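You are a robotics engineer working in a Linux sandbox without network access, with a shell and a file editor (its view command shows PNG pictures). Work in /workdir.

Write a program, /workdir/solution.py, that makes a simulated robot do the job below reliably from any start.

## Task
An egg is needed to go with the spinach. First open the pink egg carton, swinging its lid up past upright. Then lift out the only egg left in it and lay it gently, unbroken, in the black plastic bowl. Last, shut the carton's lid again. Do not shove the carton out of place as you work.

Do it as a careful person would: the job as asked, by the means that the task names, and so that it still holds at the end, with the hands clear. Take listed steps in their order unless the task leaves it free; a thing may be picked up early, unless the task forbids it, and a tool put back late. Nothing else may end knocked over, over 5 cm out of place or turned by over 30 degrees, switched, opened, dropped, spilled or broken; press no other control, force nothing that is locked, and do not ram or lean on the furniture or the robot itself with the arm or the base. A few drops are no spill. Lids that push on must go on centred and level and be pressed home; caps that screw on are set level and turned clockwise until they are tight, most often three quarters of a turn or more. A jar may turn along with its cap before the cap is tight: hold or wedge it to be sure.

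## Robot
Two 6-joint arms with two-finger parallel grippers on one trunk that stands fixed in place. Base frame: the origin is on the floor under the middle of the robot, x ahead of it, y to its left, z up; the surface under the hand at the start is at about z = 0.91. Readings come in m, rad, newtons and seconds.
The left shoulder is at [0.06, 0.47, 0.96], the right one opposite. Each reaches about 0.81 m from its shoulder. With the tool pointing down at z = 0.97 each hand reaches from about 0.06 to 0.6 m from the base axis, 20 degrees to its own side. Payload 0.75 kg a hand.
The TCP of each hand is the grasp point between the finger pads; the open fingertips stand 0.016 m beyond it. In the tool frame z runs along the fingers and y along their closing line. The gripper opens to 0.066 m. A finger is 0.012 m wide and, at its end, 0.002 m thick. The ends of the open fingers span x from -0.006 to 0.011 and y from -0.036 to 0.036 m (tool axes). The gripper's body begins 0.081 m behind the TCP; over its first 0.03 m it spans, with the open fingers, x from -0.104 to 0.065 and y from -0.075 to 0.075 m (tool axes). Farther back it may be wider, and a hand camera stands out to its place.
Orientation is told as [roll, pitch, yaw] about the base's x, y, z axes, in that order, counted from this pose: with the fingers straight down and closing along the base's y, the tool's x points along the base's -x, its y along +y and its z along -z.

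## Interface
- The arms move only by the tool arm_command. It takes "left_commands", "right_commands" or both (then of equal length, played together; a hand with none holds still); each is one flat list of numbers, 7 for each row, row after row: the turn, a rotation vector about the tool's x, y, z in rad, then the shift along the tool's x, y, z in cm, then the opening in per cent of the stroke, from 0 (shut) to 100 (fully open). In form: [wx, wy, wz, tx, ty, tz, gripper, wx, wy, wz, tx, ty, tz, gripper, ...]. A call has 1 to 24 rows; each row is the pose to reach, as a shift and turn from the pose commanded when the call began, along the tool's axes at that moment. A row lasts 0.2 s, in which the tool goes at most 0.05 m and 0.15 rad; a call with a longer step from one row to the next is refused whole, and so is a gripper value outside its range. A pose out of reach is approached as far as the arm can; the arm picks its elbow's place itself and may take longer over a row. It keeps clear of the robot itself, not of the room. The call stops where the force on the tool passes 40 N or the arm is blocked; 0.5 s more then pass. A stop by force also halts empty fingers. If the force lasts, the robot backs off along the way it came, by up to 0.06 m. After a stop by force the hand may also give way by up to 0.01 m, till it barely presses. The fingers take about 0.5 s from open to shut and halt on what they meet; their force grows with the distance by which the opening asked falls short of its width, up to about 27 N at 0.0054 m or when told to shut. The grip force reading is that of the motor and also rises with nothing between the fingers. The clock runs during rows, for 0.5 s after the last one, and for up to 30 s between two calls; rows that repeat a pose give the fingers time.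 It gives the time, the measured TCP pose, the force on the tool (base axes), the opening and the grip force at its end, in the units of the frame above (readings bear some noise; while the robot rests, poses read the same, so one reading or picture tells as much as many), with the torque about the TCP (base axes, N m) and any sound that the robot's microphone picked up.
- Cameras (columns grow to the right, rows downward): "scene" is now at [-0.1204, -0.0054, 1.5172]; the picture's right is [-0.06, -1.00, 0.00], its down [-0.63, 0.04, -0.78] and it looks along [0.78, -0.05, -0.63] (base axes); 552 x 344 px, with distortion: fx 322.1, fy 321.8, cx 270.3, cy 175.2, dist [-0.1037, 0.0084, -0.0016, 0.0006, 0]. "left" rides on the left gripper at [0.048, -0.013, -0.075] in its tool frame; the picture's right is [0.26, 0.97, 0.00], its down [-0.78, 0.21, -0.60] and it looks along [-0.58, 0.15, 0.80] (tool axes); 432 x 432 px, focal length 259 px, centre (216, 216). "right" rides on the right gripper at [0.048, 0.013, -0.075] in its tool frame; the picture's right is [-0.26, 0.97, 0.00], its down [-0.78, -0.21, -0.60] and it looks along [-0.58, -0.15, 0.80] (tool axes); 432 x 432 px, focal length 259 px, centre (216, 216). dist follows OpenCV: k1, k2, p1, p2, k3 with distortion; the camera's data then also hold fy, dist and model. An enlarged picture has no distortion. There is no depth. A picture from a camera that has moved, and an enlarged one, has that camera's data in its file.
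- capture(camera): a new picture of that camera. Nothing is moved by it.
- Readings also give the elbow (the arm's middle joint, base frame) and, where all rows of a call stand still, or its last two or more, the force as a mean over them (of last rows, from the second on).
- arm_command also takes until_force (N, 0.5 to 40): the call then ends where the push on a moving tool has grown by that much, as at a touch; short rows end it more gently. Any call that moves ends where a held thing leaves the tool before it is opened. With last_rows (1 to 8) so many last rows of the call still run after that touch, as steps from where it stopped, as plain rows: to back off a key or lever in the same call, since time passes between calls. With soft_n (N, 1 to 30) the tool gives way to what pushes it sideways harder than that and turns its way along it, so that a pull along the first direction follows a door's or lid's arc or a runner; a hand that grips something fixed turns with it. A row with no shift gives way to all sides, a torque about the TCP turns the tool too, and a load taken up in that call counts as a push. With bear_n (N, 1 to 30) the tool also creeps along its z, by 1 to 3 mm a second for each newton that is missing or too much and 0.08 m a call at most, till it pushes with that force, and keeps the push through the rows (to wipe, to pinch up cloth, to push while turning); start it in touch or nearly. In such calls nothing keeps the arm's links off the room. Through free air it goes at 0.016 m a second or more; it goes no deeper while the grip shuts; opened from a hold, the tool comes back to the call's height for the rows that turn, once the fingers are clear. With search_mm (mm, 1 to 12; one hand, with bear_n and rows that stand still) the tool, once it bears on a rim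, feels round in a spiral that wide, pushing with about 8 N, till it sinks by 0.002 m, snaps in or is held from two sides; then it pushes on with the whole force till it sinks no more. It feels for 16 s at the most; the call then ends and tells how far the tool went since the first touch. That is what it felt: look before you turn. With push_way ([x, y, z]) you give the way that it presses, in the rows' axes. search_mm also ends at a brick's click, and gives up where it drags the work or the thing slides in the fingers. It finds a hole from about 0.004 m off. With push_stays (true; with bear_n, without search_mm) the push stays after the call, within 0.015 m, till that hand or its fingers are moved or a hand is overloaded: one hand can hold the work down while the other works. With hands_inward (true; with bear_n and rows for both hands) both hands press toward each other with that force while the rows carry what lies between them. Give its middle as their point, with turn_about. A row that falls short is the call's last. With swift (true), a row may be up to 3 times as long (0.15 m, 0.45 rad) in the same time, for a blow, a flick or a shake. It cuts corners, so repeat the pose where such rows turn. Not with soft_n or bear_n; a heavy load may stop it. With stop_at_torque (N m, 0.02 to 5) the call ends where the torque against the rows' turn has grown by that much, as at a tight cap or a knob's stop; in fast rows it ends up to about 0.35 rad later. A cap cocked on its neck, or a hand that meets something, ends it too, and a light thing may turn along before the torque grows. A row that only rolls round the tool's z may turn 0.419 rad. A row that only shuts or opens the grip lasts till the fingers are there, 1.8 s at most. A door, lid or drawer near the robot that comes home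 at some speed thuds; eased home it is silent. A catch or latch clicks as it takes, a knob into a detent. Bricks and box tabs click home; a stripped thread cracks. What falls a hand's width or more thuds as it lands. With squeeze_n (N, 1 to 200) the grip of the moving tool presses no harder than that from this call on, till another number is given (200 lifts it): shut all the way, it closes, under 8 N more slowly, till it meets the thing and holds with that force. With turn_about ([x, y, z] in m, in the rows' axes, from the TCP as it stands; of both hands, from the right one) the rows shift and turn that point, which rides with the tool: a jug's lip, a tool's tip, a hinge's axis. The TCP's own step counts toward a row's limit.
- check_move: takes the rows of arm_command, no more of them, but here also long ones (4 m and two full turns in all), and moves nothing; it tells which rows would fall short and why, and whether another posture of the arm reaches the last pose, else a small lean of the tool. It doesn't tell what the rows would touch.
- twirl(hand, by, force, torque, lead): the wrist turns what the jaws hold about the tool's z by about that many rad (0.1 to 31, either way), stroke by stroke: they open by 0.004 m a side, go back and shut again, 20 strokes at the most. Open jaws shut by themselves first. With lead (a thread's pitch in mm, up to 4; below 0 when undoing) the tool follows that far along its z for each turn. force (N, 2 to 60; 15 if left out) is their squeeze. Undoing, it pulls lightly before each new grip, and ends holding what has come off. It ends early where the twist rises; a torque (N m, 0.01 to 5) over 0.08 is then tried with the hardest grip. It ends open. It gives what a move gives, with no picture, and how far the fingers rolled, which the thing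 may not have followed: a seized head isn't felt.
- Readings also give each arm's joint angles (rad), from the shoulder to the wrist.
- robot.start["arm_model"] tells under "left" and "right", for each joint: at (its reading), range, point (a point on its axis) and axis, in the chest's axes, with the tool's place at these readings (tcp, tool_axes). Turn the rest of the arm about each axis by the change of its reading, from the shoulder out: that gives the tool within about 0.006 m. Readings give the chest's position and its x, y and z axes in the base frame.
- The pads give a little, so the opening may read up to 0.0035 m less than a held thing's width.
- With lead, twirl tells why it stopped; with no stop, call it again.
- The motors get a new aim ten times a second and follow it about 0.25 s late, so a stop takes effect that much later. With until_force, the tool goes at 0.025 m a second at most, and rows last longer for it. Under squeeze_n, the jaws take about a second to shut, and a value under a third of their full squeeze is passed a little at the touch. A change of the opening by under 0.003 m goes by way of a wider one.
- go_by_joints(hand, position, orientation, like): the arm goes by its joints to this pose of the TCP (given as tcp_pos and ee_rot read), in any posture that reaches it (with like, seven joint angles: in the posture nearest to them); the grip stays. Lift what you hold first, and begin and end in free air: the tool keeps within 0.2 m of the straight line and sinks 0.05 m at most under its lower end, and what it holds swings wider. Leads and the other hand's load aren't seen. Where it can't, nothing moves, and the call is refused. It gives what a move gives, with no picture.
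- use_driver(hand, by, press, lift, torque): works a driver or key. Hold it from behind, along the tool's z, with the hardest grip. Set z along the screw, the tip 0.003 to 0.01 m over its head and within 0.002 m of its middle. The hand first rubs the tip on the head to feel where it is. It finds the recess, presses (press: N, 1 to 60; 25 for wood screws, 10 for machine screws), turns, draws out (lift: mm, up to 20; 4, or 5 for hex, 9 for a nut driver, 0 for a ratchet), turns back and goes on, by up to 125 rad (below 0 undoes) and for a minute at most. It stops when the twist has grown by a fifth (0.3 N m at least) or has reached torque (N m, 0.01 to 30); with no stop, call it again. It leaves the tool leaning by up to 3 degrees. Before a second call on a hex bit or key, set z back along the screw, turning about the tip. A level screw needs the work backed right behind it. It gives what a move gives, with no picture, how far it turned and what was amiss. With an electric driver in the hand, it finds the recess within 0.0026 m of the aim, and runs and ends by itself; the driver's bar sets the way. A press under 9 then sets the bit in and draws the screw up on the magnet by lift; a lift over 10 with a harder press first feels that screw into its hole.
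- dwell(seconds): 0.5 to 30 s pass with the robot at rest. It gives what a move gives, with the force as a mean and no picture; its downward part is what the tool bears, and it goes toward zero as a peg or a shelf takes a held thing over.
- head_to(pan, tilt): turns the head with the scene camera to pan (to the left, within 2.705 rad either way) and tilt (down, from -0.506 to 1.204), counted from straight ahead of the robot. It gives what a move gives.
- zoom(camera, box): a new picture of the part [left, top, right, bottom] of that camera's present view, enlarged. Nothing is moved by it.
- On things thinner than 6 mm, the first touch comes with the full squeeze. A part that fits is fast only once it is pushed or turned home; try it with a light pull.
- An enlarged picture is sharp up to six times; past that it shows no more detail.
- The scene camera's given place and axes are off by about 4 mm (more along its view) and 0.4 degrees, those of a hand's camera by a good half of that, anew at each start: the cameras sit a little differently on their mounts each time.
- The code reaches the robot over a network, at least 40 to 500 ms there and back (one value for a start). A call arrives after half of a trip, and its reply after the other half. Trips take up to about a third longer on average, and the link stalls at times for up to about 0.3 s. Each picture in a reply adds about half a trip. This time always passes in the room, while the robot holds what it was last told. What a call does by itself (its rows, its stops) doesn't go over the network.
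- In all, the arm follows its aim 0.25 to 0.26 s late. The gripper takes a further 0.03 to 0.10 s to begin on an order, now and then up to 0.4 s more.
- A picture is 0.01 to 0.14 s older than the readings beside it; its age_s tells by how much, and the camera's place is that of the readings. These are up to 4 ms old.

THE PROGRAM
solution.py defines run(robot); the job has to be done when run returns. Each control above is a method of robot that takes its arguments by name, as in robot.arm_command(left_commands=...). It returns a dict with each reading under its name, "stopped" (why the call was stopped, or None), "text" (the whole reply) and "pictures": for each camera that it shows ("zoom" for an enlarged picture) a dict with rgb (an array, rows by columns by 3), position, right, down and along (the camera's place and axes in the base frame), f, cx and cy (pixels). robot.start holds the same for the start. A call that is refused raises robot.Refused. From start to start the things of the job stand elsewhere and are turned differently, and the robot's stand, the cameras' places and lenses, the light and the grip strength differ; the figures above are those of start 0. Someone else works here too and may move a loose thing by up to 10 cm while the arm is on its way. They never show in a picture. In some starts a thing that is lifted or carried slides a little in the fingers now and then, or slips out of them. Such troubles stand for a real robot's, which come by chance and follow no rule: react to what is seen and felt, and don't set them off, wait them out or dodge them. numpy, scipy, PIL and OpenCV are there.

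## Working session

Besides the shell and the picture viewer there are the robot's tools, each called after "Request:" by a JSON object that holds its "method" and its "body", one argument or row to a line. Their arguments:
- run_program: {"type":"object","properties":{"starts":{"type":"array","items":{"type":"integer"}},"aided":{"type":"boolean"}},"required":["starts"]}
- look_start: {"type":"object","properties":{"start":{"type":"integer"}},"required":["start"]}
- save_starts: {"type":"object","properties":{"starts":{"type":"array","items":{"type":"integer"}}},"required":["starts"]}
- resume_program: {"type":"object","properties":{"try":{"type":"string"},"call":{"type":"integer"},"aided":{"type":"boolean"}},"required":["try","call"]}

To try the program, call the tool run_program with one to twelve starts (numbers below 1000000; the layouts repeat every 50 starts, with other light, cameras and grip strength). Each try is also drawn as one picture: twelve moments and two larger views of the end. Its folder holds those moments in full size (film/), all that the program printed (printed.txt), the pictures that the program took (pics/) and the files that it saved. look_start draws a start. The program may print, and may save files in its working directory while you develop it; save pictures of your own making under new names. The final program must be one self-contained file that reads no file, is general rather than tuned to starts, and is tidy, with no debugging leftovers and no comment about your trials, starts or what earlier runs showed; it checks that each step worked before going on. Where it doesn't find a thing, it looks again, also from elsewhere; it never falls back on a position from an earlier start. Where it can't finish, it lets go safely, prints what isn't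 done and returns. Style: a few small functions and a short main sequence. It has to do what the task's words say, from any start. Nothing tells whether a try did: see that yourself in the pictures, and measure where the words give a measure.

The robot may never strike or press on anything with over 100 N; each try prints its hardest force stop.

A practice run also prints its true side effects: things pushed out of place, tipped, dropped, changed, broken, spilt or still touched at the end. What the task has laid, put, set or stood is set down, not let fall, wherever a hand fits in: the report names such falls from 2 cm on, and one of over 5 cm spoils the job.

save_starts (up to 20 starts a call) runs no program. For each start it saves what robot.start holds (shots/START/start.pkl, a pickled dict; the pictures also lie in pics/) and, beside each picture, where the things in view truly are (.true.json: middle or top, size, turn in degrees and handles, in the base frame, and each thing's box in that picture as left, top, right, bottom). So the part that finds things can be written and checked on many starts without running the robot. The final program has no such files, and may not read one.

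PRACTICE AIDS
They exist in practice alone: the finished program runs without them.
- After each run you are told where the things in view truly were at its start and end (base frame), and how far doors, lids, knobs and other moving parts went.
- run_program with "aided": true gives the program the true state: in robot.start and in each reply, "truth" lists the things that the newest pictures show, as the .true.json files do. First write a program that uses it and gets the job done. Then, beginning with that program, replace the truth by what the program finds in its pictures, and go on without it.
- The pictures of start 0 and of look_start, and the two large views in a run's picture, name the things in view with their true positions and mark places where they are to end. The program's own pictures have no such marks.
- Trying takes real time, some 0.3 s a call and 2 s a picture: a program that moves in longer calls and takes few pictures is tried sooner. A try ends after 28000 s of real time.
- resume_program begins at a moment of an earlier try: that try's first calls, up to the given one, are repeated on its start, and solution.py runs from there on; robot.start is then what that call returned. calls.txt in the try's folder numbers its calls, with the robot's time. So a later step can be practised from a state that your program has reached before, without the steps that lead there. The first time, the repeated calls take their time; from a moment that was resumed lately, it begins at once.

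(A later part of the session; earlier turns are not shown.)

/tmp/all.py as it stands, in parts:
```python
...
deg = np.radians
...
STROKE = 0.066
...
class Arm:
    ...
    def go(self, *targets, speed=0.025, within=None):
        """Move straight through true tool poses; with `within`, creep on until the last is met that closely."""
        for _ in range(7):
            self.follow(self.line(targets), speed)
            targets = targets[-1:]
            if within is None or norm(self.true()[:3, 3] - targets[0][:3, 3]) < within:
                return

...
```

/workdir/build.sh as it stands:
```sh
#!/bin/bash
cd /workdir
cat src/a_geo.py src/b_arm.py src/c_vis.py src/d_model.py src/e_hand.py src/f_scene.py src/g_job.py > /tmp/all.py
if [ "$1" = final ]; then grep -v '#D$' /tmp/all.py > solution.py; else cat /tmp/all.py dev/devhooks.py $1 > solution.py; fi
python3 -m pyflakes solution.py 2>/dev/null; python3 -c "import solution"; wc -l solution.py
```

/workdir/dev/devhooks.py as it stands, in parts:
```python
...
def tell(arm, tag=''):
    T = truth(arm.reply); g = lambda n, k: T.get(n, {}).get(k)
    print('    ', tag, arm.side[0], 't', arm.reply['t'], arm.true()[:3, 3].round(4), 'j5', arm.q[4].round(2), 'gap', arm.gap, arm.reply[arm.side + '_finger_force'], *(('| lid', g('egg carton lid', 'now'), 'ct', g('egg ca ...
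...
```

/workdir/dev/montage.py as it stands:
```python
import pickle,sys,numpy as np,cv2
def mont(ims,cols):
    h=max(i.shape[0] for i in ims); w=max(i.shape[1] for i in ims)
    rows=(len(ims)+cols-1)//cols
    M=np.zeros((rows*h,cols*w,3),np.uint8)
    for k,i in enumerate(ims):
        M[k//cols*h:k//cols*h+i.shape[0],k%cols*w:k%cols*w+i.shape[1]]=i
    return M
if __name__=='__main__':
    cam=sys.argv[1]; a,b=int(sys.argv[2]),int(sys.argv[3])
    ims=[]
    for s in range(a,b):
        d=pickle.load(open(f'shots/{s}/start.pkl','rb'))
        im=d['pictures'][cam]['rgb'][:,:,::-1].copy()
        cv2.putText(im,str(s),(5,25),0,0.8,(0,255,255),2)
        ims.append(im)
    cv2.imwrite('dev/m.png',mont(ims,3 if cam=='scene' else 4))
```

```bash
cd /workdir && cat src/f_scene.py src/g_job.py dev/devhooks.py
```

```text
# ---------------------------------------------------------------- the scene

MIDDLE = np.array([0.5, 0.05, TABLE])
WORKTOP = grid(0.3, 0.5, 0, steps=81)
HEAD_POSES = [(0.0, 0.7), (-0.45, 0.7), (0.45, 0.7), (0.0, 1.0)]


class Scene:
    """The robot and what it has last seen."""

    def __init__(self, robot):
        self.robot = robot
        self.arms = [Arm(robot, "left"), Arm(robot, "right")]
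        self.carton = self.lid = self.bowl = self.egg = self.head = None
        self.head_error = np.zeros(3)
        self.holder = self.held = None      # the arm that holds the egg, and the egg's pose in its tool

    def look(self, point=None, radius=0.2):
        """The head camera's picture, enlarged round a point if one is given, with the arms hidden."""
        if point is None:
            view = self.head = View(self.robot.capture(camera="scene")["pictures"]["scene"])
        else:
            size = np.array(self.head.size[::-1])
            half = size * min(0.5, radius * self.head.focal[0] / self.head.depth(point) / size[0])
            centre = np.clip(self.head.project(point)[0], half, size - half)
            corners = [int(x) for x in (*(centre - half), *(centre + half))]
            view = View(self.robot.zoom(camera="scene", box=corners)["pictures"]["zoom"])
        view.at[:3, 3] += self.head_error
        view.hidden = view.cover([part for arm in self.arms for part in arm.solids()], grow=3)
        return view

    def find(self, *finders):
        """Run the finders on a new picture; for one that fails, turn the head and look again."""
        self.look()
        for finder in finders:
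            poses = iter(HEAD_POSES)
            while not finder(self):
                pan, tilt = next(poses, (None, None))
                if pan is None:
                    raise Trouble(f"cannot {finder.__name__.replace('_', ' the ')}")
                self.robot.head_to(pan=pan, tilt=tilt)
                self.robot.dwell(seconds=0.5)
                self.look()

    def in_tray(self, point):
        return np.all(np.abs(place(np.linalg.inv(self.carton), point)[:2]) < [0.05, HALF_LENGTH])

    def in_bowl(self, point):
        return norm(point[:2] - self.bowl[:2]) < 0.06

    def is_open(self):
        return self.lid > deg(100)

    def sight_carton(self, arm, wide=False):
        self.lid, = sight(arm, "carton", lambda move, lid: carton_model(move @ self.carton, lid), ("pink", "rose"),
                          [self.lid], [0.04], wide=wide)

    def sight_egg(self, arm, wide=False):
        lean = sight(arm, "egg", lambda move, *lean: egg_model(move @ leant(self.egg, *lean)), ("white",) * 2,
                     [0, 0], [0.15, 0.15], [place(self.carton, TRAY_FRONT)] * (self.holder is None), wide)
        self.egg = leant(self.egg, *lean)

    def sight_bowl(self, arm, wide=False):
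        sight(arm, "bowl", lambda move: bowl_model(move @ pose(self.bowl)), ("black",) * 2,
              in_front=[place(arm.true() @ self.held, 1.1 * EGG)], wide=wide)


def find_carton(scene):
    """Fit the carton from where it was last seen, else from the pinkest patch.

    Its known size also tells how far the head camera sits off along its view.
    """
    count, _, patches, middles = cv2.connectedComponentsWithStats((scene.head.maps["pink"] > 0.08).astype(np.uint8))
    if count < 2:
        return False
    rough = scene.head.on_level(middles[1 + patches[1:, cv2.CC_STAT_AREA].argmax()], TABLE + 0.05)[0]
    view = scene.look(rough, 0.27)

    def standing(x):
        return pose([x[0], x[1], TABLE], spin(x[2] * UP))

    def model(x):
        return carton_model(shifted(standing(x), -x[4] * view.at[:3, 2]), x[3])

    def fit_from(start, lid_spread=0.3, depth_spread=0.015):
        return fit(view, model, start, [0.02, 0.02, 0.2, lid_spread, depth_spread], ("pink", "rose"), [12, 8, 6, 4, 3, 2, 2])

    share = 0
    if scene.carton is not None:
        x, _, share = fit_from([*scene.carton[:2, 3], np.arctan2(*scene.carton[1::-1, 0]), scene.lid, 0], 0.02, 0.001)
    if share < 0.7:
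        guesses = []
        for turn, lid in itertools.product(deg(np.arange(-45, 46, 15)), deg([5, 25, 50, 80, 110])):
            shift, score = best_shift(view, model([*rough[:2], turn, lid, 0])[0], "pink", grid(0.09, 0.06, 0, steps=21))
            guesses.append((score, [*(rough + shift)[:2], turn, lid, 0]))
        x, _, share = max((fit_from(start) for _, start in sorted(guesses)[-4:]), key=lambda found: found[2])
    debug(view, model(x), f"find carton sh {share:.2f} {x[:2].round(4)} {np.round(x[2:4] * 57.3, 1)} {x[4]:.4f}")  #D
    if share < 0.6:
        return False
    scene.carton, scene.lid = standing(x), x[3]
    scene.head_error += x[4] * view.at[:3, 2]
    scene.head.at[:3, 3] += x[4] * view.at[:3, 2]
    return True


def find_bowl(scene):
    def model(x):
        return bowl_model(pose([x[0], x[1], TABLE]))

    shifts, fits = WORKTOP, []
    for _ in range(4):
        shift = best_shift(scene.head, model(MIDDLE)[0], "black", shifts)[0]
        shifts = shifts[norm(shifts - shift, axis=1) > 0.08]
        rough = MIDDLE + shift + best_shift(scene.head, model(MIDDLE + shift)[0], "black", grid(0.03, 0.03, 0))[0]
        fits.append(fit(scene.head, model, rough[:2], [0.02, 0.02], ("black",) * 2, [4, 3, 2, 2]))
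    x, _, share = max(fits, key=lambda found: found[2])
    debug(scene.head, model(x), f"find bowl sh {[round(float(f[2]), 2) for f in fits]} {x.round(4)}")  #D
    if share < 0.6:
        return False
    scene.bowl = np.r_[x, TABLE]
    return True


def egg_near(scene, point, radius):
    """The egg's pose, if an enlarged picture round the point shows it."""
    point = np.r_[point[:2], TABLE + 0.03]
    view = scene.look(point, radius + 0.05)
    view.hidden |= view.cover([place(scene.carton, TRAY_FRONT)], grow=2)
    shift, score = best_shift(view, [EGG + point], "white", grid(radius, radius, 0, steps=71))
    spot = point + shift
    height = EGG_IN_CELL if scene.in_tray(spot) else EGG_RADIUS + BOWL_FLOOR * scene.in_bowl(spot)
    expected = np.r_[view.on_level(view.project(spot), TABLE + height)[0], 0, 0]

    def fit_from(axes):
        x, _, share = fit(view, lambda x: egg_model(leant(pose(x[:3], axes), *x[3:])), expected,
                          [0.01, 0.01, 0.002, 0.2, 0.1], ("white",) * 2, [8, 6, 4, 3, 2, 2])
        return share + 0.1 * axes[2, 2], leant(pose(x[:3], axes), *x[3:])

    lying = [spin(turn * UP) @ spin([0, np.pi / 2, 0]) for turn in deg(np.arange(0, 360, 45))]
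    share, egg = max(map(fit_from, lying + [np.eye(3)] * int(scene.in_tray(spot))), key=lambda found: found[0])
    debug(view, egg_model(egg), f"find egg sh {share:.2f} sc {score:.3f} {egg[:3, 3].round(4)} {egg[:3, 2].round(2)}")  #D
    return egg if share > 0.6 else None


def find_egg(scene):
    """Look where the egg last was, then in the carton, then at the whitest spots of the worktop."""
    places = [(scene.carton[:3, 3], 0.15)]
    if scene.egg is not None:
        places.insert(0, (scene.egg[:3, 3], 0.06))
    shifts = WORKTOP[MIDDLE[0] + WORKTOP[:, 0] < scene.carton[0, 3] + HINGE[0]]
    for _ in range(4):
        shift = best_shift(scene.head, [EGG + MIDDLE + 0.025 * UP], "white", shifts)[0]
        shifts = shifts[norm(shifts - shift, axis=1) > 0.05]
        places.append((MIDDLE + shift, 0.05))
    for point, radius in places:
        egg = egg_near(scene, point, radius)
        if egg is not None:
            scene.egg = egg
            return True
    return False


# ---------------------------------------------------------------- the steps

OPEN, HALF_OPEN, SHUT = deg(111), deg(62), deg(4)
TIP = np.array([0.0032, 0.0, 0.0166])       # the middle of the fingertips, in tool axes
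SQUEEZE = 8.0
CARRY_HEIGHT = 0.10


def back(T, distance):
    return T @ pose([0, 0, -distance])


def choose(plans, task):
    """The first of these (arm, tool poses, ...) that its arm does with ease, else the easiest."""
    best, most = None, 0.0
    for plan in plans:
        ease = plan[0].ease(*plan[1])
        if ease > most:
            best, most = plan, ease
        if ease > 0.2:
            break
    if best is None:
        raise Trouble(f"no arm can reach to {task}")
    print('   plan', task, best[0].side, round(most, 2), best[1][-1][:3, 3].round(3), best[1][-1][:3, 2].round(2))  #D
    return best


def nearest_first(scene, thing):
    return sorted(scene.arms, key=lambda arm: norm(arm.shoulder - thing[:3, 3]))


def park(arm):
    """Draw an empty hand back along its fingers, then up and aside."""
    if arm.opening < 100:
        arm.grip(100)
    if arm.true()[2, 3] < TABLE + 0.18:
        clear = back(arm.true(), 0.05)
        arm.go(clear, shifted(clear, max(0, TABLE + 0.15 - clear[2, 3]) * UP))
    arm.swing(PARKED)


# The lid is worked with the hand turned on its side, one finger above the other.

def at_lid(scene, arm, angle, point, tilt, outward=0.0, behind=0.0):
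    """The pose that brings the fingertips, or a spot lower by `outward`, to a point of the lid."""
    axes = scene.carton[:3, :3] @ tool_axes(0, tilt, deg(90) * arm.sign)
    finger = TIP - [0, np.sign(axes[2, 1]) * outward, behind]
    return tool_at(place(lid_frame(scene.carton, angle), point), axes, finger)


def reach_for_lid(scene, arc_at, task):
    """Choose the arm and the place along the lid for arc_at(arm, y), and sight the carton from above."""
    arm, arc = choose(((arm, arc_at(arm, y * arm.sign)) for arm in nearest_first(scene, scene.carton)
                       for y in (0.09, 0.12, 0.02, -0.02, -0.09)), task)
    if not arm.sightings:
        axes = scene.carton[:3, :3] @ tool_axes(0, deg(35))
        arm.swing(arm.solve(tool_at(place(scene.carton, [0, 0, 0.05]), axes, [0, 0, 0.18])))
        scene.sight_carton(arm, wide=True)
    return arm, arc


def open_lid(scene):
    """Slip the lower finger of the open hand under the lid's lip and swing the lid up."""
    def arc_at(arm, y):
        angles = np.linspace(max(scene.lid - deg(3.4), deg(1)), OPEN, 12)
        x, z = (np.interp(angles, deg([15, 30, 45, 60, 75]), table)
                for table in ([-0.097, -0.096, -0.088, -0.078, -0.075], [0, 0, 0.003, 0.014, 0.026]))
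        return [at_lid(scene, arm, angles[k], [x[k], y, z[k]], deg(68), STROKE / 2) for k in range(12)]

    arm, arc = reach_for_lid(scene, arc_at, "open the lid")
    inward = scene.carton[:3, 0]
    arm.swing(arm.solve(shifted(arc[0], 0.09 * UP - 0.075 * inward)))
    arm.go(shifted(arc[0], 0.05 * UP - 0.075 * inward))
    scene.sight_carton(arm, wide=True)
    arm.go(shifted(arc[0], -0.03 * inward), within=0.003)
    scene.sight_carton(arm)
    arm.go(shifted(arc[0], -0.014 * inward), speed=0.006, within=0.0015)
    arm.go(arc[0], speed=0.006, within=0.002)
    tell(arm, 'inserted')  #D
    arm.go(*arc[1:], speed=0.008)
    scene.lid = OPEN
    tell(arm, 'opened')  #D


def turn_lid_down(scene):
    """Pinch the lid's front wall and turn it about the hinge; a mere push would slide the empty carton."""
    def arc_at(arm, y):
        return [at_lid(scene, arm, angle, [-0.1005, y, 0.012], np.pi - angle - LID_DRAFT)
                for angle in np.linspace(scene.lid, HALF_OPEN, 10)]

    arm, arc = reach_for_lid(scene, arc_at, "pinch the lid")
    arm.swing(arm.solve(shifted(arc[0], -0.13 * scene.carton[:3, 0])))
    scene.sight_carton(arm, wide=True)
    arm.go(back(arc[0], 0.05), within=0.003)
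    scene.sight_carton(arm)
    arm.go(back(arc[0], 0.015), speed=0.01)
    arm.go(arc[0], speed=0.006, within=0.0015)
    arm.grip(0, rows=7, squeeze_n=SQUEEZE)
    tell(arm, 'pinched')  #D
    for T in arc[1:]: arm.go(T, speed=0.005); tell(arm, 'turn')  #D
    arm.go(*arc[-1:], speed=0.005)
    scene.lid = HALF_OPEN
    arm.grip(100)
    tell(arm, 'let go')  #D
    clear = shifted(arm.true(), -0.06 * scene.carton[:3, 0])
    arm.go(clear, shifted(clear, 0.06 * UP))
    tell(arm, 'clear')  #D


def press_lid(scene):
    """Bear down on the lid's top edge with the back of the lower finger until the lid is home."""
    def arc_at(arm, y):
        return [at_lid(scene, arm, angle, [-0.0942, y, 0.0293], deg(52), STROKE / 2 + 0.007, 0.012)
                for angle in np.linspace(scene.lid, 0, 10)]

    arm, arc = reach_for_lid(scene, arc_at, "press the lid")
    above = shifted(arc[0], 0.03 * UP)
    arm.swing(arm.solve(shifted(above, -0.1 * scene.carton[:3, 0])))
    scene.sight_carton(arm, wide=True)
    arm.go(above, within=0.003)
    for T in arc: arm.go(T, speed=0.006); tell(arm, 'press')  #D
    arm.go(*arc[-1:], speed=0.006)
    scene.lid = 0.0
    arm.go(shifted(arc[-1], 0.03 * UP))


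def shut_lid(scene):
    if scene.lid > HALF_OPEN + deg(6):
        turn_lid_down(scene)
    press_lid(scene)


def closes_on_egg(arm, widest):
    arm.grip(0, rows=7, squeeze_n=SQUEEZE)
    tell(arm, 'gripped')  #D
    return 0.038 < arm.gap < widest


def note_held(scene, arm):
    scene.holder, scene.held = arm, np.linalg.inv(arm.true()) @ scene.egg


def carry(scene, *targets, speed=0.012, within=None):
    """Move the hand that holds the egg, and feel that the egg is still there."""
    arm = scene.holder
    try:
        arm.go(*targets, speed=speed, within=within)
    finally:
        tell(arm, 'carried')  #D
        scene.egg = arm.true() @ scene.held
        if arm.reply["stopped"]:
            arm.grip(0, rows=7, squeeze_n=SQUEEZE)
        if arm.gap < 0.03:
            scene.holder = None
            raise Trouble("the egg slipped out of the fingers")


def pick_egg(scene):
    """Pinch the egg across its girth, with the hand clear of the lid, and lift it.

    In the tray the fingertips come to rest on the cell's walls, which end level with that girth.
    """
    centre, axis = scene.egg[:3, 3], scene.egg[:3, 2]
    in_tray = scene.in_tray(centre)
    facing = np.arctan2(*(scene.carton[:3, 0] if abs(axis[2]) > 0.7 else axis * np.sign(axis[0]))[1::-1])

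    def plans():
        for arm, tilt, turn in itertools.product(nearest_first(scene, scene.egg), (12, 18, 25, 32, 40), (0, 15)):
            T = tool_at(centre, tool_axes(facing - deg(turn) * arm.sign, deg(tilt)), TIP - [0, 0, 0.002 if in_tray else 0.011])
            bracket = place(np.linalg.inv(lid_frame(scene.carton, scene.lid)) @ T, [-0.104, 0, -0.081])
            if bracket[2] < -0.015 or abs(bracket[1]) > HALF_LENGTH + 0.08:
                yield arm, [back(T, 0.08), T]

    arm, (above, at) = choose(plans(), "pick up the egg")
    arm.swing(arm.solve(shifted(above, 0.04 * UP)))
    if in_tray:
        scene.sight_carton(arm, wide=True)
    arm.go(above)
    scene.sight_egg(arm, wide=not in_tray)
    arm.go(back(at, 0.035), speed=0.012, within=0.003)
    scene.sight_egg(arm)
    for _ in range(3):
        arm.go(back(at, 0.015), speed=0.008, within=0.0015)
        arm.grip(100 * (0.047 if in_tray else 0.056) / STROKE)
        arm.go(at, speed=0.003)
        print('      tip-egg', ((place(arm.true(), TIP) - centre) * 1000).round(1))  #D
        if closes_on_egg(arm, 0.045):
            note_held(scene, arm)
            return carry(scene, shifted(arm.true(), (TABLE + 0.09 - centre[2]) * UP), speed=0.008)
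        at = shifted(at, 0.003 * UP * np.sign(arm.gap - 0.041))
        arm.grip(100)
    raise Trouble("the fingers do not close on the egg")


def hand_over(scene):
    """Pass the egg to the other hand, low over the worktop, the two jaws crosswise."""
    giver = scene.holder
    taker, = (arm for arm in scene.arms if arm is not giver)

    def plans():
        for y, heading in itertools.product((0, -0.05, 0.05), (90, 75)):
            spot = np.array([scene.carton[0, 3] - 0.11, y, TABLE + CARRY_HEIGHT])
            offer = tool_axes(-giver.sign * deg(heading), deg(62), -giver.sign * deg(90))
            take = tool_axes(-taker.sign * deg(90), deg(62))
            if taker.ease(*(tool_at(spot, take, [0, 0, away]) for away in (0.09, 0))) > 0.1:
                yield giver, [tool_at(spot, offer, scene.held[:3, 3])], take

    _, (offer,), axes = choose(plans(), "hand the egg over")
    carry(scene, offer)
    take = tool_at(scene.egg[:3, 3], axes, TIP - [0, 0, 0.013])
    taker.swing(taker.solve(shifted(back(take, 0.10), 0.04 * UP)))
    taker.go(back(take, 0.09))
    scene.sight_egg(taker, wide=True)
    taker.go(back(take, 0.05), speed=0.012, within=0.003)
    scene.sight_egg(taker)
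    taker.go(back(take, 0.025), speed=0.008, within=0.002)
    taker.go(take, speed=0.006, within=0.002)
    if not closes_on_egg(taker, 0.056):
        raise Trouble(f"the {taker.side} hand missed the egg")
    note_held(scene, taker)
    park(giver)


def laying_plans(arm, held, spot):
    """Tool poses that hold the egg over a spot and on it."""
    for tilt in (10, 20, 30, 38):
        axes = tool_axes(np.arctan2(*(spot - arm.shoulder)[1::-1]), deg(tilt))
        underside = -place(pose(axes=axes @ held[:3, :3]), EGG)[:, 2].min()
        yield arm, [tool_at(spot + (height + underside) * UP, axes, held[:3, 3]) for height in (0.085, 0.001)]


def lay_egg(scene, spots, sight_from_above=None):
    """Carry the egg over the first of the spots that its hand reaches, lower it till it rests and let go."""
    arm, (above, down) = choose((plan for spot in spots for plan in laying_plans(scene.holder, scene.held, spot)),
                                "lay the egg down")
    carry(scene, shifted(arm.true(), max(0, above[2, 3] - arm.true()[2, 3]) * UP), above)
    if sight_from_above:
        sight_from_above(arm, wide=True)
    carry(scene, shifted(down, 0.04 * UP), within=0.004)
    carry(scene, shifted(down, 0.012 * UP), speed=0.008)
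    carry(scene, down, speed=0.003, within=0.002)
    scene.holder = None
    arm.grip(min(100, 100 * (arm.gap + 0.012) / STROKE))
    tell(arm, 'released')  #D


def move_egg(scene):
    if scene.holder is None:
        pick_egg(scene)
    floor = scene.bowl + BOWL_FLOOR * UP
    if all(arm.ease(*poses) < 0.1 for arm, poses in list(laying_plans(scene.holder, np.eye(4), floor))[:3]):
        hand_over(scene)
    lay_egg(scene, [floor], scene.sight_bowl)


# ---------------------------------------------------------------- the job

def survey(scene, *finders):
    """Take the hands out of the head camera's way, and find things anew."""
    for arm in scene.arms:
        if arm is not scene.holder:
            park(arm)
    if scene.holder:
        aside = np.array([scene.carton[0, 3] - 0.12, 0.42 * scene.holder.sign, TABLE + CARRY_HEIGHT + 0.02])
        carry(scene, tool_at(aside, tool_axes(0, deg(20)), scene.held[:3, 3]))
    scene.find(*finders)


def lid_is_open(scene):
    survey(scene, find_carton)
    return scene.is_open()


def egg_is_in_bowl(scene):
    if scene.holder:
        survey(scene, find_carton, find_bowl)
        return False
    survey(scene, find_carton, find_bowl, find_egg)
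    return scene.in_bowl(scene.egg[:3, 3])


def lid_is_shut(scene):
    survey(scene, find_carton)
    return scene.lid < SHUT


STEPS = [("open the carton", open_lid, lid_is_open),
         ("lay the egg in the bowl", move_egg, egg_is_in_bowl),
         ("shut the carton", shut_lid, lid_is_shut)]


def achieve(scene, act, done, tries=6):
    """Look and act by turns until the step is seen to be done."""
    for left in reversed(range(tries + 1)):
        try:
            if done(scene):
                return True
            save(scene, f'{act.__name__}{left}')  #D
            if left:
                act(scene)
        except (Trouble, scene.robot.Refused) as trouble:
            print("Trouble:", trouble)
    return False


def let_go(scene):
    """Lay the egg, if it is still held, on a free spot of the worktop, and clear the hands."""
    try:
        if scene.holder:
            spots = [np.array([scene.carton[0, 3] - 0.12, y * scene.holder.sign, TABLE]) for y in (0.1, 0.2, 0.3, 0.0)]
            lay_egg(scene, [spot for spot in spots if norm(spot - scene.bowl) > 0.17])
        for arm in scene.arms:
            park(arm)
    except (Trouble, scene.robot.Refused) as trouble:
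        print("Trouble:", trouble)


def run(robot):
    scene = Scene(robot)
    for k, (_, act, done) in enumerate(STEPS):
        if not achieve(scene, act, done):
            let_go(scene)
            print("Not done:", "; ".join(name for name, *_ in STEPS[k:]))
            return
    print("Done: the egg lies in the bowl and the carton is shut.")


# ---- development hooks
import pickle as _pk
_LOG = []
def debug(view, shape, text):
    print('  [%d]' % len(_LOG), text)
    spots = np.zeros((0, 2))
    if shape is not None:
        blend, normals, kinds = outline(view, *shape)
        if len(blend): spots = view.project(blend @ corners_of(shape))
    _LOG.append(dict(rgb=view.rgb.astype(np.uint8), at=view.at, focal=view.focal, centre=view.centre, dist=view.dist, hidden=np.packbits(view.hidden), spots=spots, text=text))
def dump(extra=None): _pk.dump((_LOG, extra), open('log.pkl', 'wb'))
def truth(rep): return {t['name']: t for t in rep.get('truth', [])}
def tell(arm, tag=''):
    T = truth(arm.reply); g = lambda n, k: T.get(n, {}).get(k)
    print('    ', tag, arm.side[0], 't', arm.reply['t'], arm.true()[:3, 3].round(4), 'j5', arm.q[4].round(2), 'gap', arm.gap, arm.reply[arm.side + '_finger_force'], *(('| lid', g('egg carton lid', 'now'), 'ct', g('egg carton', 'centre'), g('egg carton', 'yaw'), 'egg', g('egg', 'centre'), g('egg', 'tilt')) if T else ()), arm.reply.get('sound', ''))
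def save(scene, name):
    strip = lambda o, *skip: {k: v for k, v in vars(o).items() if k not in ('robot', 'reply') + skip}
    _pk.dump((strip(scene, 'arms', 'holder', 'head'), [strip(a) for a in scene.arms], scene.holder and scene.holder.side, max(a.reply['t'] for a in scene.arms)), open(name + '.pkl', 'wb'))
    print('saved', name, max(a.reply['t'] for a in scene.arms))
def restore(robot, path):
    d, arms, holder, _ = _pk.load(open(path, 'rb'))
    scene = Scene.__new__(Scene); vars(scene).update(d, robot=robot, arms=[], holder=None)
    for a in arms:
        arm = Arm.__new__(Arm); vars(arm).update(a, robot=robot); arm.take(robot.dwell(seconds=.5)); scene.arms.append(arm)
        if arm.side == holder: scene.holder = arm
    return scene
main = run
def run(robot):
    try: main(robot)
    finally: dump()
```

```bash
cd /workdir && cat runs/013_start1/printed.txt | cut -c1-220; cat dev/sl.py; ls runs runs/013_start1
```

```text
  [0] find carton sh 0.91 [ 0.4989 -0.1692] [  0.7 115.5] -0.0002
saved shut_lid2 166.4
   plan pinch the lid right 0.26 [ 0.5   -0.256  1.041] [0.98 0.01 0.21]
  [1] carton right sh 0.97 r [-0.1  0.5  0. ] t [ 0.7 -1.5 -0.1] ex [114.8] sd [0.8 0.5 1.1]
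  [2] carton right sh 0.99 r [-0.2  0.8  0.2] t [ 1.7  2.3 -0.2] ex [114.1] sd [7.1 3.  4.7]
     pinched r t 196.9 [ 0.5938 -0.256   1.0467] j5 0.67 gap 0.0014 6.2 | lid 116.7 ct [0.498, -0.171, 0.931] -90.0 egg [0.358, 0.144, 0.934] 91 
     turn r t 198.7 [ 0.5846 -0.2571  1.0468] j5 0.57 gap 0.0014 6.3 | lid 111.3 ct [0.496, -0.171, 0.93] -90.0 egg [0.358, 0.144, 0.934] 91 
     turn r t 200.4 [ 0.5739 -0.2563  1.049 ] j5 0.52 gap 0.0014 7.0 | lid 103.4 ct [0.495, -0.171, 0.931] -90.0 egg [0.358, 0.144, 0.934] 91 
     turn r t 202.1 [ 0.5637 -0.2564  1.0501] j5 0.5 gap 0.0014 6.9 | lid 90.2 ct [0.495, -0.171, 0.934] -89.0 egg [0.358, 0.144, 0.934] 91 
     turn r t 203.8 [ 0.5516 -0.2568  1.0481] j5 0.56 gap 0.0014 5.4 | lid 78.8 ct [0.492, -0.171, 0.938] -89.0 egg [0.358, 0.144, 0.934] 91 
     turn r t 205.7 [ 0.5413 -0.2568  1.0483] j5 0.65 gap 0.0014 6.8 | lid 72.8 ct [0.492, -0.17, 0.938] -89.0 egg [0.358, 0.144, 0.934] 91 
     turn r t 207.6 [ 0.5299 -0.2564  1.0523] j5 0.78 gap 0.0014 6.6 | lid 80.4 ct [0.495, -0.17, 0.93] -89.0 egg [0.358, 0.144, 0.934] 91 
     turn r t 209.1 [ 0.5201 -0.2565  1.0479] j5 0.92 gap 0.0014 6.8 | lid 71.8 ct [0.495, -0.17, 0.931] -89.0 egg [0.358, 0.144, 0.934] 91 
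     turn r t 210.5 [ 0.5101 -0.2565  1.0454] j5 1.08 gap 0.0014 6.7 | lid 65.6 ct [0.495, -0.169, 0.931] -89.0 egg [0.358, 0.144, 0.934] 91 
     turn r t 212.2 [ 0.4996 -0.2565  1.0403] j5 1.24 gap 0.0014 6.6 | lid 60.0 ct [0.495, -0.169, 0.931] -89.0 egg [0.358, 0.144, 0.934] 91 
     let go r t 215.2 [ 0.5011 -0.255   1.041 ] j5 1.24 gap 0.0659 0.0 | lid 62.8 ct [0.497, -0.168, 0.93] -90.0 egg [0.358, 0.144, 0.934] 91 
     clear r t 217.8 [ 0.4424 -0.2552  1.0979] j5 1.2 gap 0.0659 0.1 | lid 62.8 ct [0.497, -0.168, 0.93] -90.0 egg [0.358, 0.144, 0.934] 91 
   plan press the lid right 0.34 [ 0.48  -0.256  1.014] [ 0.79  0.01 -0.62]
  [3] carton right sh 0.87 r [ 0.3 -0.2  0.2] t [ 5.4 -2.2 -1.3] ex [62.4] sd [3.9 1.  2.6]
     press r t 235.3 [ 0.5554 -0.2531  1.0768] j5 0.69 gap 0.0658 0.1 | lid 50.2 ct [0.501, -0.168, 0.935] -90.0 egg [0.358, 0.144, 0.934] 91 
     press r t 237.1 [ 0.5459 -0.2581  1.0684] j5 0.69 gap 0.0659 0.1 | lid 26.1 ct [0.498, -0.169, 0.93] -90.0 egg [0.358, 0.144, 0.934] 91 
     press r t 238.6 [ 0.5319 -0.2545  1.0712] j5 0.68 gap 0.0659 0.0 | lid 26.1 ct [0.498, -0.169, 0.93] -90.0 egg [0.358, 0.144, 0.934] 91 
     press r t 239.8 [ 0.5218 -0.2562  1.0672] j5 0.67 gap 0.0659 0.1 | lid 26.1 ct [0.498, -0.169, 0.93] -90.0 egg [0.358, 0.144, 0.934] 91 
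     press r t 241.2 [ 0.5123 -0.2567  1.0619] j5 0.66 gap 0.0659 0.1 | lid 26.1 ct [0.498, -0.169, 0.93] -90.0 egg [0.358, 0.144, 0.934] 91 
     press r t 242.7 [ 0.5036 -0.2562  1.0526] j5 0.65 gap 0.0659 0.1 | lid 26.1 ct [0.498, -0.169, 0.93] -90.0 egg [0.358, 0.144, 0.934] 91 
     press r t 244.2 [ 0.4955 -0.256   1.0429] j5 0.64 gap 0.0659 0.1 | lid 20.1 ct [0.498, -0.169, 0.93] -90.0 egg [0.358, 0.144, 0.934] 91 
     press r t 245.5 [ 0.4895 -0.2565  1.0346] j5 0.62 gap 0.0659 0.1 | lid 13.3 ct [0.498, -0.169, 0.93] -90.0 egg [0.358, 0.144, 0.934] 91 
     press r t 247.0 [ 0.4832 -0.2551  1.0244] j5 0.61 gap 0.0659 0.0 | lid 5.1 ct [0.498, -0.169, 0.93] -90.0 egg [0.358, 0.144, 0.934] 91 
     press r t 248.9 [ 0.4798 -0.2545  1.0171] j5 0.59 gap 0.0656 0.0 | lid -0.0 ct [0.498, -0.169, 0.93] -90.0 egg [0.358, 0.144, 0.934] 91 
  [4] find carton sh 0.92 [ 0.496  -0.1672] [ 0.8 -0.5] 0.0000
import sys,pickle,cv2,numpy as np,glob
sys.path.insert(0,'/workdir/dev')
from montage import mont
# sl.py run cols scale [index expr | text filter]
ims=[]; cols=int(sys.argv[2]); sc=float(sys.argv[3])
for run in sys.argv[1].split(','):
  for d in sorted(glob.glob('/workdir/runs/'+run+'*')):
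    try: L,_=pickle.load(open(d+'/log.pkl','rb'))
    except Exception as e: print(d,e); continue
    a=sys.argv[4] if len(sys.argv)>4 else 'range(len(L))'
    idx=[k for k,l in enumerate(L) if any(w in l['text'] for w in a[1:].split('|'))] if a[0]=='/' else eval(a)
    if len(sys.argv)>5: idx=eval('idx'+sys.argv[5])
    for k in idx:
        if k>=len(L): continue
        im=cv2.resize(L[k]['rgb'][:,:,::-1],None,fx=sc,fy=sc,interpolation=cv2.INTER_CUBIC if sc>1 else cv2.INTER_AREA)
        for u in L[k]['spots']: cv2.circle(im,tuple((u*sc).astype(int)),1 if sc>1.2 else 0,(0,255,0),-1)
        cv2.putText(im,f"{d.split('/')[-1]} {k} {L[k]['text'][:40]}",(4,14),0,0.45,(0,255,255),1); ims.append(im)
cv2.imwrite('/workdir/dev/m.png',mont(ims,cols))
runs:
002_start1
003_start0
004_start0
005_start0
006_start0
007_start0
008_start0
009_start0
010_start1
011_start1
012_start1
013_start1

runs/013_start1:
calls.txt
film
film.png
log.pkl
pics
printed.txt
shut_lid2.pkl
solution.py
```

```bash
cd /workdir && python3 - <<'E'
p='src/g_job.py'; s=open(p).read()
s=s.replace("""    for T in arc[1:]: arm.go(T, speed=0.005); tell(arm, 'turn')  #D
    arm.go(*arc[-1:], speed=0.005)
""","""    arm.go(*arc[1:], speed=0.005)
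    tell(arm, 'turned')  #D
""")
s=s.replace("""    for T in arc: arm.go(T, speed=0.006); tell(arm, 'press')  #D
    arm.go(*arc[-1:], speed=0.006)
""","""    arm.go(*arc, speed=0.006)
    tell(arm, 'pressed')  #D
""")
s=s.replace("[-0.0942, y, 0.0293], deg(52), STROKE / 2 + 0.007, 0.012)","[-0.0942, y, 0.0293], deg(52), STROKE / 2 + 0.007 + 0.004 * angle, 0.012)")
open(p,'w').write(s)
E
./build.sh
```

```text
1070 solution.py
```

Request:
{"method": "run_program", "body": {
  "starts": [0,8,2],
  "aided": true
}}

```text
start 0: the program ran to its end; ended at 255 s after 116 calls; force stops 0; side effects: none; picture: runs/014_start0/film.png
truly, at the start (base frame, m): egg carton lid middle [0.453, -0.17, 0.979], turned to 6.8 degrees (shut 0.0, open 165.0); black plastic bowl middle [0.338, 0.123, 0.939], turned -74.0 degrees; egg carton middle [0.45, -0.17, 0.93], turned -90.0 degrees; spinach leaf middle [0.596, 0.322, 0.918], turned -69.0 degrees; salad tub lid middle [0.675, 0.298, 0.999], turned 11.0 degrees
truly, at the end (base frame, m): egg carton lid middle [0.442, -0.17, 0.973], turned to -0.0 degrees (shut 0.0, open 165.0); egg middle [0.339, 0.124, 0.933], turned -147.0 degrees; black plastic bowl middle [0.34, 0.12, 0.939], turned -74.0 degrees; spinach leaf middle [0.572, -0.517, 0.979], turned 10.0 degrees; spinach leaf middle [0.579, -0.53, 0.98], turned -169.0 degrees; spinach leaf middle [0.589, -0.49, 0.971], turned -47.0 degrees; spinach leaf middle [0.593, -0.479, 0.977], turned -42.0 degrees; spinach leaf middle [0.58, -0.562, 0.974], turned -140.0 degrees; spinach leaf middle [0.592, -0.574, 0.967], turned -154.0 degrees; spinach leaf middle [0.617, -0.458, 0.973], turned 107.0 degrees; spinach leaf middle [0.618, -0.465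, 0.975], turned 104.0 degrees; spinach leaf middle [0.604, -0.59, 0.972], turned -126.0 degrees; spinach leaf middle [0.612, -0.586, 0.973], turned -133.0 degrees; spinach leaf middle [0.629, -0.514, 0.971], turned -22.0 degrees; spinach leaf middle [0.636, -0.547, 0.982], turned 121.0 degrees; spinach leaf middle [0.635, -0.55, 0.987], turned 29.0 degrees
truly, parts that move: egg carton lid turns from 0 (shut) to 165 (open) degrees: 6.8 at the start, -0 to 114.6 on the way, -0 at the end; seasoning jar flip lid turns from 0 (shut) to 150 (open) degrees: -0 at the start, -0 to -0 on the way, -0 at the end
1.8 ct [0.452, -0.171, 0.93] -90.0 egg [0.346, -0.009, 0.998] 64 
   plan lay the egg down left 0.74 [0.328 0.126 0.943] [ 0.11 -0.14 -0.98]
     carried l t 156.0 [0.3299 0.1265 1.0217] j5 1.26 gap 0.0404 6.6 | lid 111.8 ct [0.452, -0.171, 0.93] -90.0 egg [0.346, 0.113, 1.011] 113 
  [13] bowl left sh 1.00 r [-0.7 -3.  -0.6] t [  6.4 -15.3  -0.7] ex [] sd [2.2 3.1 0.7]
     carried l t 163.5 [0.328  0.1253 0.9796] j5 1.19 gap 0.0404 7.3 | lid 111.8 ct [0.452, -0.171, 0.93] -90.0 egg [0.338, 0.124, 0.969] 116 
     carried l t 166.0 [0.3266 0.1277 0.9482] j5 1.1 gap 0.0404 6.7 | lid 111.8 ct [0.452, -0.171, 0.93] -90.0 egg [0.337, 0.126, 0.937] 117 
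     carried l t 167.5 [0.329  0.1258 0.9428] j5 1.06 gap 0.0406 7.1 | lid 111.8 ct [0.452, -0.171, 0.93] -90.0 egg [0.339, 0.124, 0.933] 107 
     released l t 169.2 [0.3271 0.1262 0.9407] j5 1.06 gap 0.0528 0.0 | lid 111.8 ct [0.452, -0.171, 0.93] -90.0 egg [0.339, 0.124, 0.933] 107 
  [14] find carton sh 0.95 [ 0.4374 -0.1688] [  0.3 113.5] -0.0004
  [15] find bowl sh [0.88, 0.41, 0.27, 0.54] [0.3265 0.1259]
  [16] find egg sh 0.78 sc 0.081 [0.3218 0.1307 0.9336] [ 0.62 -0.76 -0.19]
  [17] find carton sh 0.94 [ 0.4372 -0.1688] [  0.2 113.9] -0.0004
saved shut_lid6 177.6
   plan pinch the lid right 0.38 [ 0.438 -0.256  1.041] [0.98 0.   0.21]
  [18] carton right sh 0.90 r [0.  0.4 0.1] t [-0.6 -3.7  1.7] ex [112.8] sd [0.7 0.5 1. ]
  [19] carton right sh 0.98 r [-0.4  0.5 -0.4] t [ 0.8 -1.6  0.8] ex [112.5] sd [7.1 2.3 4.4]
     pinched r t 206.0 [ 0.5319 -0.2554  1.0483] j5 0.7 gap 0.0017 5.1 | lid 114.6 ct [0.452, -0.171, 0.931] -90.0 egg [0.339, 0.124, 0.933] 107 
     turned r t 215.4 [ 0.4364 -0.2548  1.0409] j5 1.4 gap 0.0018 5.5 | lid 48.2 ct [0.443, -0.17, 0.937] -91.0 egg [0.339, 0.124, 0.933] 107 
     let go r t 217.3 [ 0.4362 -0.2555  1.0396] j5 1.4 gap 0.0654 0.1 | lid 47.3 ct [0.442, -0.17, 0.93] -89.0 egg [0.339, 0.124, 0.933] 107 
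     clear r t 219.8 [ 0.3774 -0.254   1.0966] j5 1.37 gap 0.0654 0.1 | lid 47.3 ct [0.442, -0.17, 0.93] -89.0 egg [0.339, 0.124, 0.933] 107 
   plan press the lid right 0.49 [ 0.417 -0.256  1.014] [ 0.79  0.   -0.62]
  [20] carton right sh 0.87 r [-0.8  0.2 -1.8] t [24.6  4.2 11.9] ex [58.5] sd [5.5 2.4 3.4]
     pressed r t 242.8 [ 0.4176 -0.2559  1.0135] j5 0.74 gap 0.065 0.0 | lid -0.0 ct [0.442, -0.17, 0.93] -89.0 egg [0.339, 0.124, 0.933] 107 
  [21] find carton sh 0.91 [ 0.4273 -0.1683] [ 1.2 -0.1] 0.0002
Done: the egg lies in the bowl and the carton is shut.

start 8: the program ran to its end; ended at 239 s after 206 calls; force stops 1, the hardest at 40 N; side effects: none; picture: runs/014_start8/film.png
truly, at the start (base frame, m): egg carton lid middle [0.653, -0.22, 0.979], turned to 6.8 degrees (shut 0.0, open 165.0); black plastic bowl middle [0.5, 0.108, 0.939], turned -2.0 degrees; egg carton middle [0.65, -0.22, 0.93], turned -90.0 degrees
truly, at the end (base frame, m): egg carton lid middle [0.747, -0.219, 0.99], turned to 112.9 degrees (shut 0.0, open 165.0); egg middle [0.496, 0.108, 0.935], turned -95.0 degrees; black plastic bowl middle [0.502, 0.106, 0.939], turned -2.0 degrees
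truly, parts that move: egg carton lid turns from 0 (shut) to 165 (open) degrees: 6.8 at the start, 6.7 to 112.9 on the way, 112.9 at the end; seasoning jar flip lid turns from 0 (shut) to 150 (open) degrees: -0 at the start, -0 to -0 on the way, -0 at the end
 [ 0.73 -0.69  0.02]
  [58] find egg sh 0.21 sc 0.037 [ 0.7115 -0.0702  0.931 ] [ 1.   -0.02 -0.03]
  [59] find egg sh 0.18 sc 0.074 [ 0.3529 -0.3138  0.9313] [ 0.68  0.74 -0.01]
  [60] find egg sh 0.25 sc 0.071 [0.4879 0.0781 0.9345] [-0.73  0.68 -0.07]
  [61] find egg sh 0.39 sc 0.044 [ 0.6729 -0.3369  0.9416] [-0.76 -0.65 -0.02]
  [62] find egg sh 0.31 sc 0.074 [0.4886 0.0782 0.9344] [-0.79  0.6  -0.08]
  [63] find egg sh 0.26 sc 0.062 [ 0.7291 -0.3991  0.9314] [ 0.72 -0.69  0.1 ]
  [64] find egg sh 0.25 sc 0.068 [ 0.3518 -0.2989  0.9313] [ 0.7  -0.71  0.05]
  [65] find egg sh 0.24 sc 0.066 [ 0.3562 -0.3002  0.9311] [-0.15  0.99  0.  ]
  [66] find egg sh 0.38 sc 0.064 [0.4914 0.1108 0.9342] [ 0.98 -0.18 -0.04]
  [67] find egg sh 0.41 sc 0.042 [ 0.6734 -0.3361  0.9417] [-0.03 -0.03  1.  ]
  [68] find egg sh 0.28 sc 0.067 [0.4832 0.078  0.934 ] [-0.77  0.64 -0.  ]
  [69] find egg sh 0.27 sc 0.058 [ 0.7039 -0.4027  0.9314] [ 0.7  -0.71  0.01]
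  [70] find egg sh 0.12 sc 0.035 [ 0.443  -0.3822  0.9312] [0.01 1.   0.  ]
  [71] find egg sh 0.18 sc 0.048 [ 0.7091 -0.0552  0.9311] [ 1.   -0.    0.01]
  [72] find egg sh 0.61 sc 0.073 [0.4862 0.1103 0.9347] [ 0.95 -0.27  0.15]
  [73] find carton sh 0.90 [ 0.6464 -0.2206] [  0.3 114. ] 0.0001
saved shut_lid6 156.8
   plan pinch the lid right 0.02 [ 0.647 -0.337  1.041] [0.98 0.01 0.21]
  [74] carton right sh 0.93 r [ 0.3 -0.9  0.4] t [-0.9 -4.7 -0.3] ex [113.7] sd [0.7 0.3 1.2]
  [75] carton right sh 0.95 r [0.1 0.1 0.5] t [ 0.6 -1.9 -1.1] ex [113.5] sd [3.5 0.3 0.7]
Trouble: the right arm was stopped: stopped in row 3 (right hand): the force on the tool passed its limit at 40 N (the readings are from after the stop); the commanded pose is now the measured one
  [76] find carton sh 0.88 [ 0.6463 -0.2208] [  0.3 114. ] 0.0001
saved shut_lid5 236.6
Trouble: no arm can reach to pinch the lid
  [77] find carton sh 0.89 [ 0.6462 -0.2206] [  0.3 114.4] 0.0001
saved shut_lid4 236.6
Trouble: no arm can reach to pinch the lid
  [78] find carton sh 0.88 [ 0.6461 -0.2207] [  0.3 114.7] 0.0001
saved shut_lid3 236.6
Trouble: no arm can reach to pinch the lid
  [79] find carton sh 0.92 [ 0.6462 -0.2206] [  0.3 114.9] 0.0000
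saved shut_lid2 236.6
Trouble: no arm can reach to pinch the lid
  [80] find carton sh 0.88 [ 0.6461 -0.2207] [  0.2 115.1] 0.0000
saved shut_lid1 236.6
Trouble: no arm can reach to pinch the lid
  [81] find carton sh 0.92 [ 0.646  -0.2206] [  0.2 115.2] 0.0001
saved shut_lid0 236.6
Not done: shut the carton

start 2: the program ran to its end; ended at 383 s after 335 calls; force stops 0; side effects: none; picture: runs/014_start2/film.png
truly, at the start (base frame, m): egg carton lid middle [0.453, -0.02, 0.979], turned to 6.8 degrees (shut 0.0, open 165.0); black plastic bowl middle [0.379, 0.365, 0.939], turned -129.0 degrees; spinach leaf middle [0.58, -0.412, 0.974], turned -140.0 degrees; spinach leaf middle [0.579, -0.38, 0.98], turned -169.0 degrees; egg carton middle [0.45, -0.02, 0.93], turned -90.0 degrees; spinach leaf middle [0.572, -0.367, 0.979], turned 10.0 degrees; spinach leaf middle [0.592, -0.424, 0.967], turned -154.0 degrees; spinach leaf middle [0.604, -0.44, 0.972], turned -126.0 degrees; spinach leaf middle [0.612, -0.436, 0.973], turned -133.0 degrees; spinach leaf middle [0.589, -0.34, 0.971], turned -47.0 degrees; spinach leaf middle [0.593, -0.329, 0.977], turned -42.0 degrees; spinach leaf middle [0.635, -0.4, 0.987], turned 29.0 degrees; spinach leaf middle [0.636, -0.397, 0.982], turned 121.0 degrees; spinach leaf middle [0.636, -0.382, 0.98], turned -57.0 degrees; spinach leaf middle [0.644, -0.455, 0.967], turned 107.0 degrees; spinach leaf middle [0.635, -0.408, 0.96], turned 76.0 degrees
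truly, at the end (base frame, m): egg carton lid middle [0.545, -0.024, 0.991], turned to 111.1 degrees (shut 0.0, open 165.0); egg middle [0.405, 0.345, 0.934], turned -153.0 degrees; black plastic bowl middle [0.38, 0.364, 0.939], turned -129.0 degrees; spinach leaf middle [0.58, -0.412, 0.974], turned -140.0 degrees; spinach leaf middle [0.579, -0.38, 0.98], turned -169.0 degrees; spinach leaf middle [0.572, -0.367, 0.979], turned 10.0 degrees; spinach leaf middle [0.604, -0.44, 0.972], turned -126.0 degrees; spinach leaf middle [0.612, -0.436, 0.973], turned -133.0 degrees; spinach leaf middle [0.589, -0.34, 0.971], turned -47.0 degrees; spinach leaf middle [0.593, -0.329, 0.977], turned -42.0 degrees; spinach leaf middle [0.635, -0.4, 0.987], turned 29.0 degrees; spinach leaf middle [0.636, -0.397, 0.982], turned 121.0 degrees; spinach leaf middle [0.596, 0.472, 0.918], turned -69.0 degrees; spinach leaf middle [0.636, -0.382, 0.98], turned -57.0 degrees; spinach leaf middle [0.644, -0.455, 0.967], turned 107.0 degrees; spinach leaf middle [0.629, -0.364, 0.971], turned -22.0 degrees
truly, parts that move: egg carton lid turns from 0 (shut) to 165 (open) degrees: 6.8 at the start, 6.4 to 111.1 on the way, 111.1 at the end; seasoning jar flip lid turns from 0 (shut) to 150 (open) degrees: -0 at the start, -0 to -0 on the way, -0 at the end
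4572 -0.0245] [  0.2 114.7] -0.0002
  [173] find bowl sh [0.49, 0.36, 0.71, 0.23] [0.3836 0.3649]
  [174] find egg sh 0.29 sc 0.084 [0.4054 0.3338 0.9344] [0.73 0.68 0.05]
  [175] find egg sh 0.29 sc 0.034 [0.5262 0.1336 0.9314] [-0.7  -0.71  0.  ]
  [176] find egg sh 0.29 sc 0.082 [0.4053 0.3336 0.9344] [0.74 0.67 0.04]
  [177] find egg sh 0.22 sc 0.062 [ 0.1833 -0.1444  0.9312] [-0.76  0.65  0.01]
  [178] find egg sh 0.23 sc 0.055 [0.5226 0.1468 0.9315] [ 0.77 -0.64  0.09]
  [179] find egg sh 0.38 sc 0.029 [ 0.3232 -0.2566  0.9312] [-0.01 -1.   -0.01]
  [180] find egg sh 0.33 sc 0.091 [0.3627 0.3688 0.9344] [-0.6  -0.8  -0.04]
  [181] find egg sh 0.42 sc 0.032 [0.4941 0.0775 0.9419] [-1.    0.06 -0.  ]
  [182] find egg sh 0.35 sc 0.080 [0.3631 0.3679 0.9344] [-1.    0.06 -0.01]
  [183] find egg sh 0.18 sc 0.057 [ 0.5671 -0.2065  0.9312] [ 1.    0.06 -0.01]
  [184] find egg sh 0.18 sc 0.051 [ 0.2147 -0.1342  0.9311] [0.08 1.   0.04]
  [185] find egg sh 0.24 sc 0.044 [ 0.4715 -0.2273  0.9312] [-0.7  -0.71 -0.04]
  [186] find egg sh 0.33 sc 0.090 [0.4048 0.3314 0.9344] [0.73 0.68 0.04]
  [187] find egg sh 0.25 sc 0.029 [0.5252 0.127  0.9314] [-0.02  1.   -0.  ]
  [188] find egg sh 0.34 sc 0.093 [0.4009 0.3319 0.9342] [0.98 0.19 0.02]
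  [189] find egg sh 0.23 sc 0.052 [ 0.5244 -0.1957  0.9312] [ 1.   -0.05  0.01]
  [190] find egg sh 0.23 sc 0.060 [ 0.1837 -0.1475  0.9313] [-1.   -0.09 -0.02]
  [191] find egg sh 0.19 sc 0.034 [ 0.4692 -0.2507  0.9312] [ 1.   -0.02 -0.01]
  [192] find egg sh 0.34 sc 0.085 [0.3598 0.3691 0.9346] [0.7  0.71 0.06]
  [193] find egg sh 0.39 sc 0.030 [0.4912 0.0801 0.9418] [ 1.   -0.04 -0.  ]
  [194] find egg sh 0.33 sc 0.070 [0.3616 0.3733 0.9345] [-0.6   0.8   0.04]
  [195] find egg sh 0.34 sc 0.069 [0.3634 0.372  0.9342] [-0.02  1.    0.03]
  [196] find egg sh 0.26 sc 0.053 [0.5253 0.1481 0.9313] [ 0.98 -0.2   0.06]
  [197] find egg sh 0.32 sc 0.057 [ 0.1863 -0.1279  0.9313] [-0.72  0.7   0.01]
  [198] find egg sh 0.30 sc 0.075 [0.36   0.3668 0.9343] [ 0.67  0.74 -0.02]
  [199] find egg sh 0.29 sc 0.033 [0.5238 0.1303 0.9312] [0.72 0.7  0.01]
  [200] find egg sh 0.39 sc 0.085 [0.3602 0.3673 0.9343] [-0.7   0.71  0.01]
  [201] find egg sh 0.23 sc 0.045 [ 0.2415 -0.2729  0.9312] [ 0.07 -1.   -0.02]
  [202] find egg sh 0.30 sc 0.067 [ 0.1804 -0.1428  0.9311] [0.73 0.68 0.01]
  [203] find egg sh 0.36 sc 0.035 [ 0.2937 -0.2413  0.9314] [-0.7  -0.72 -0.01]
Trouble: cannot find the egg
Not done: lay the egg in the bowl; shut the carton
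```

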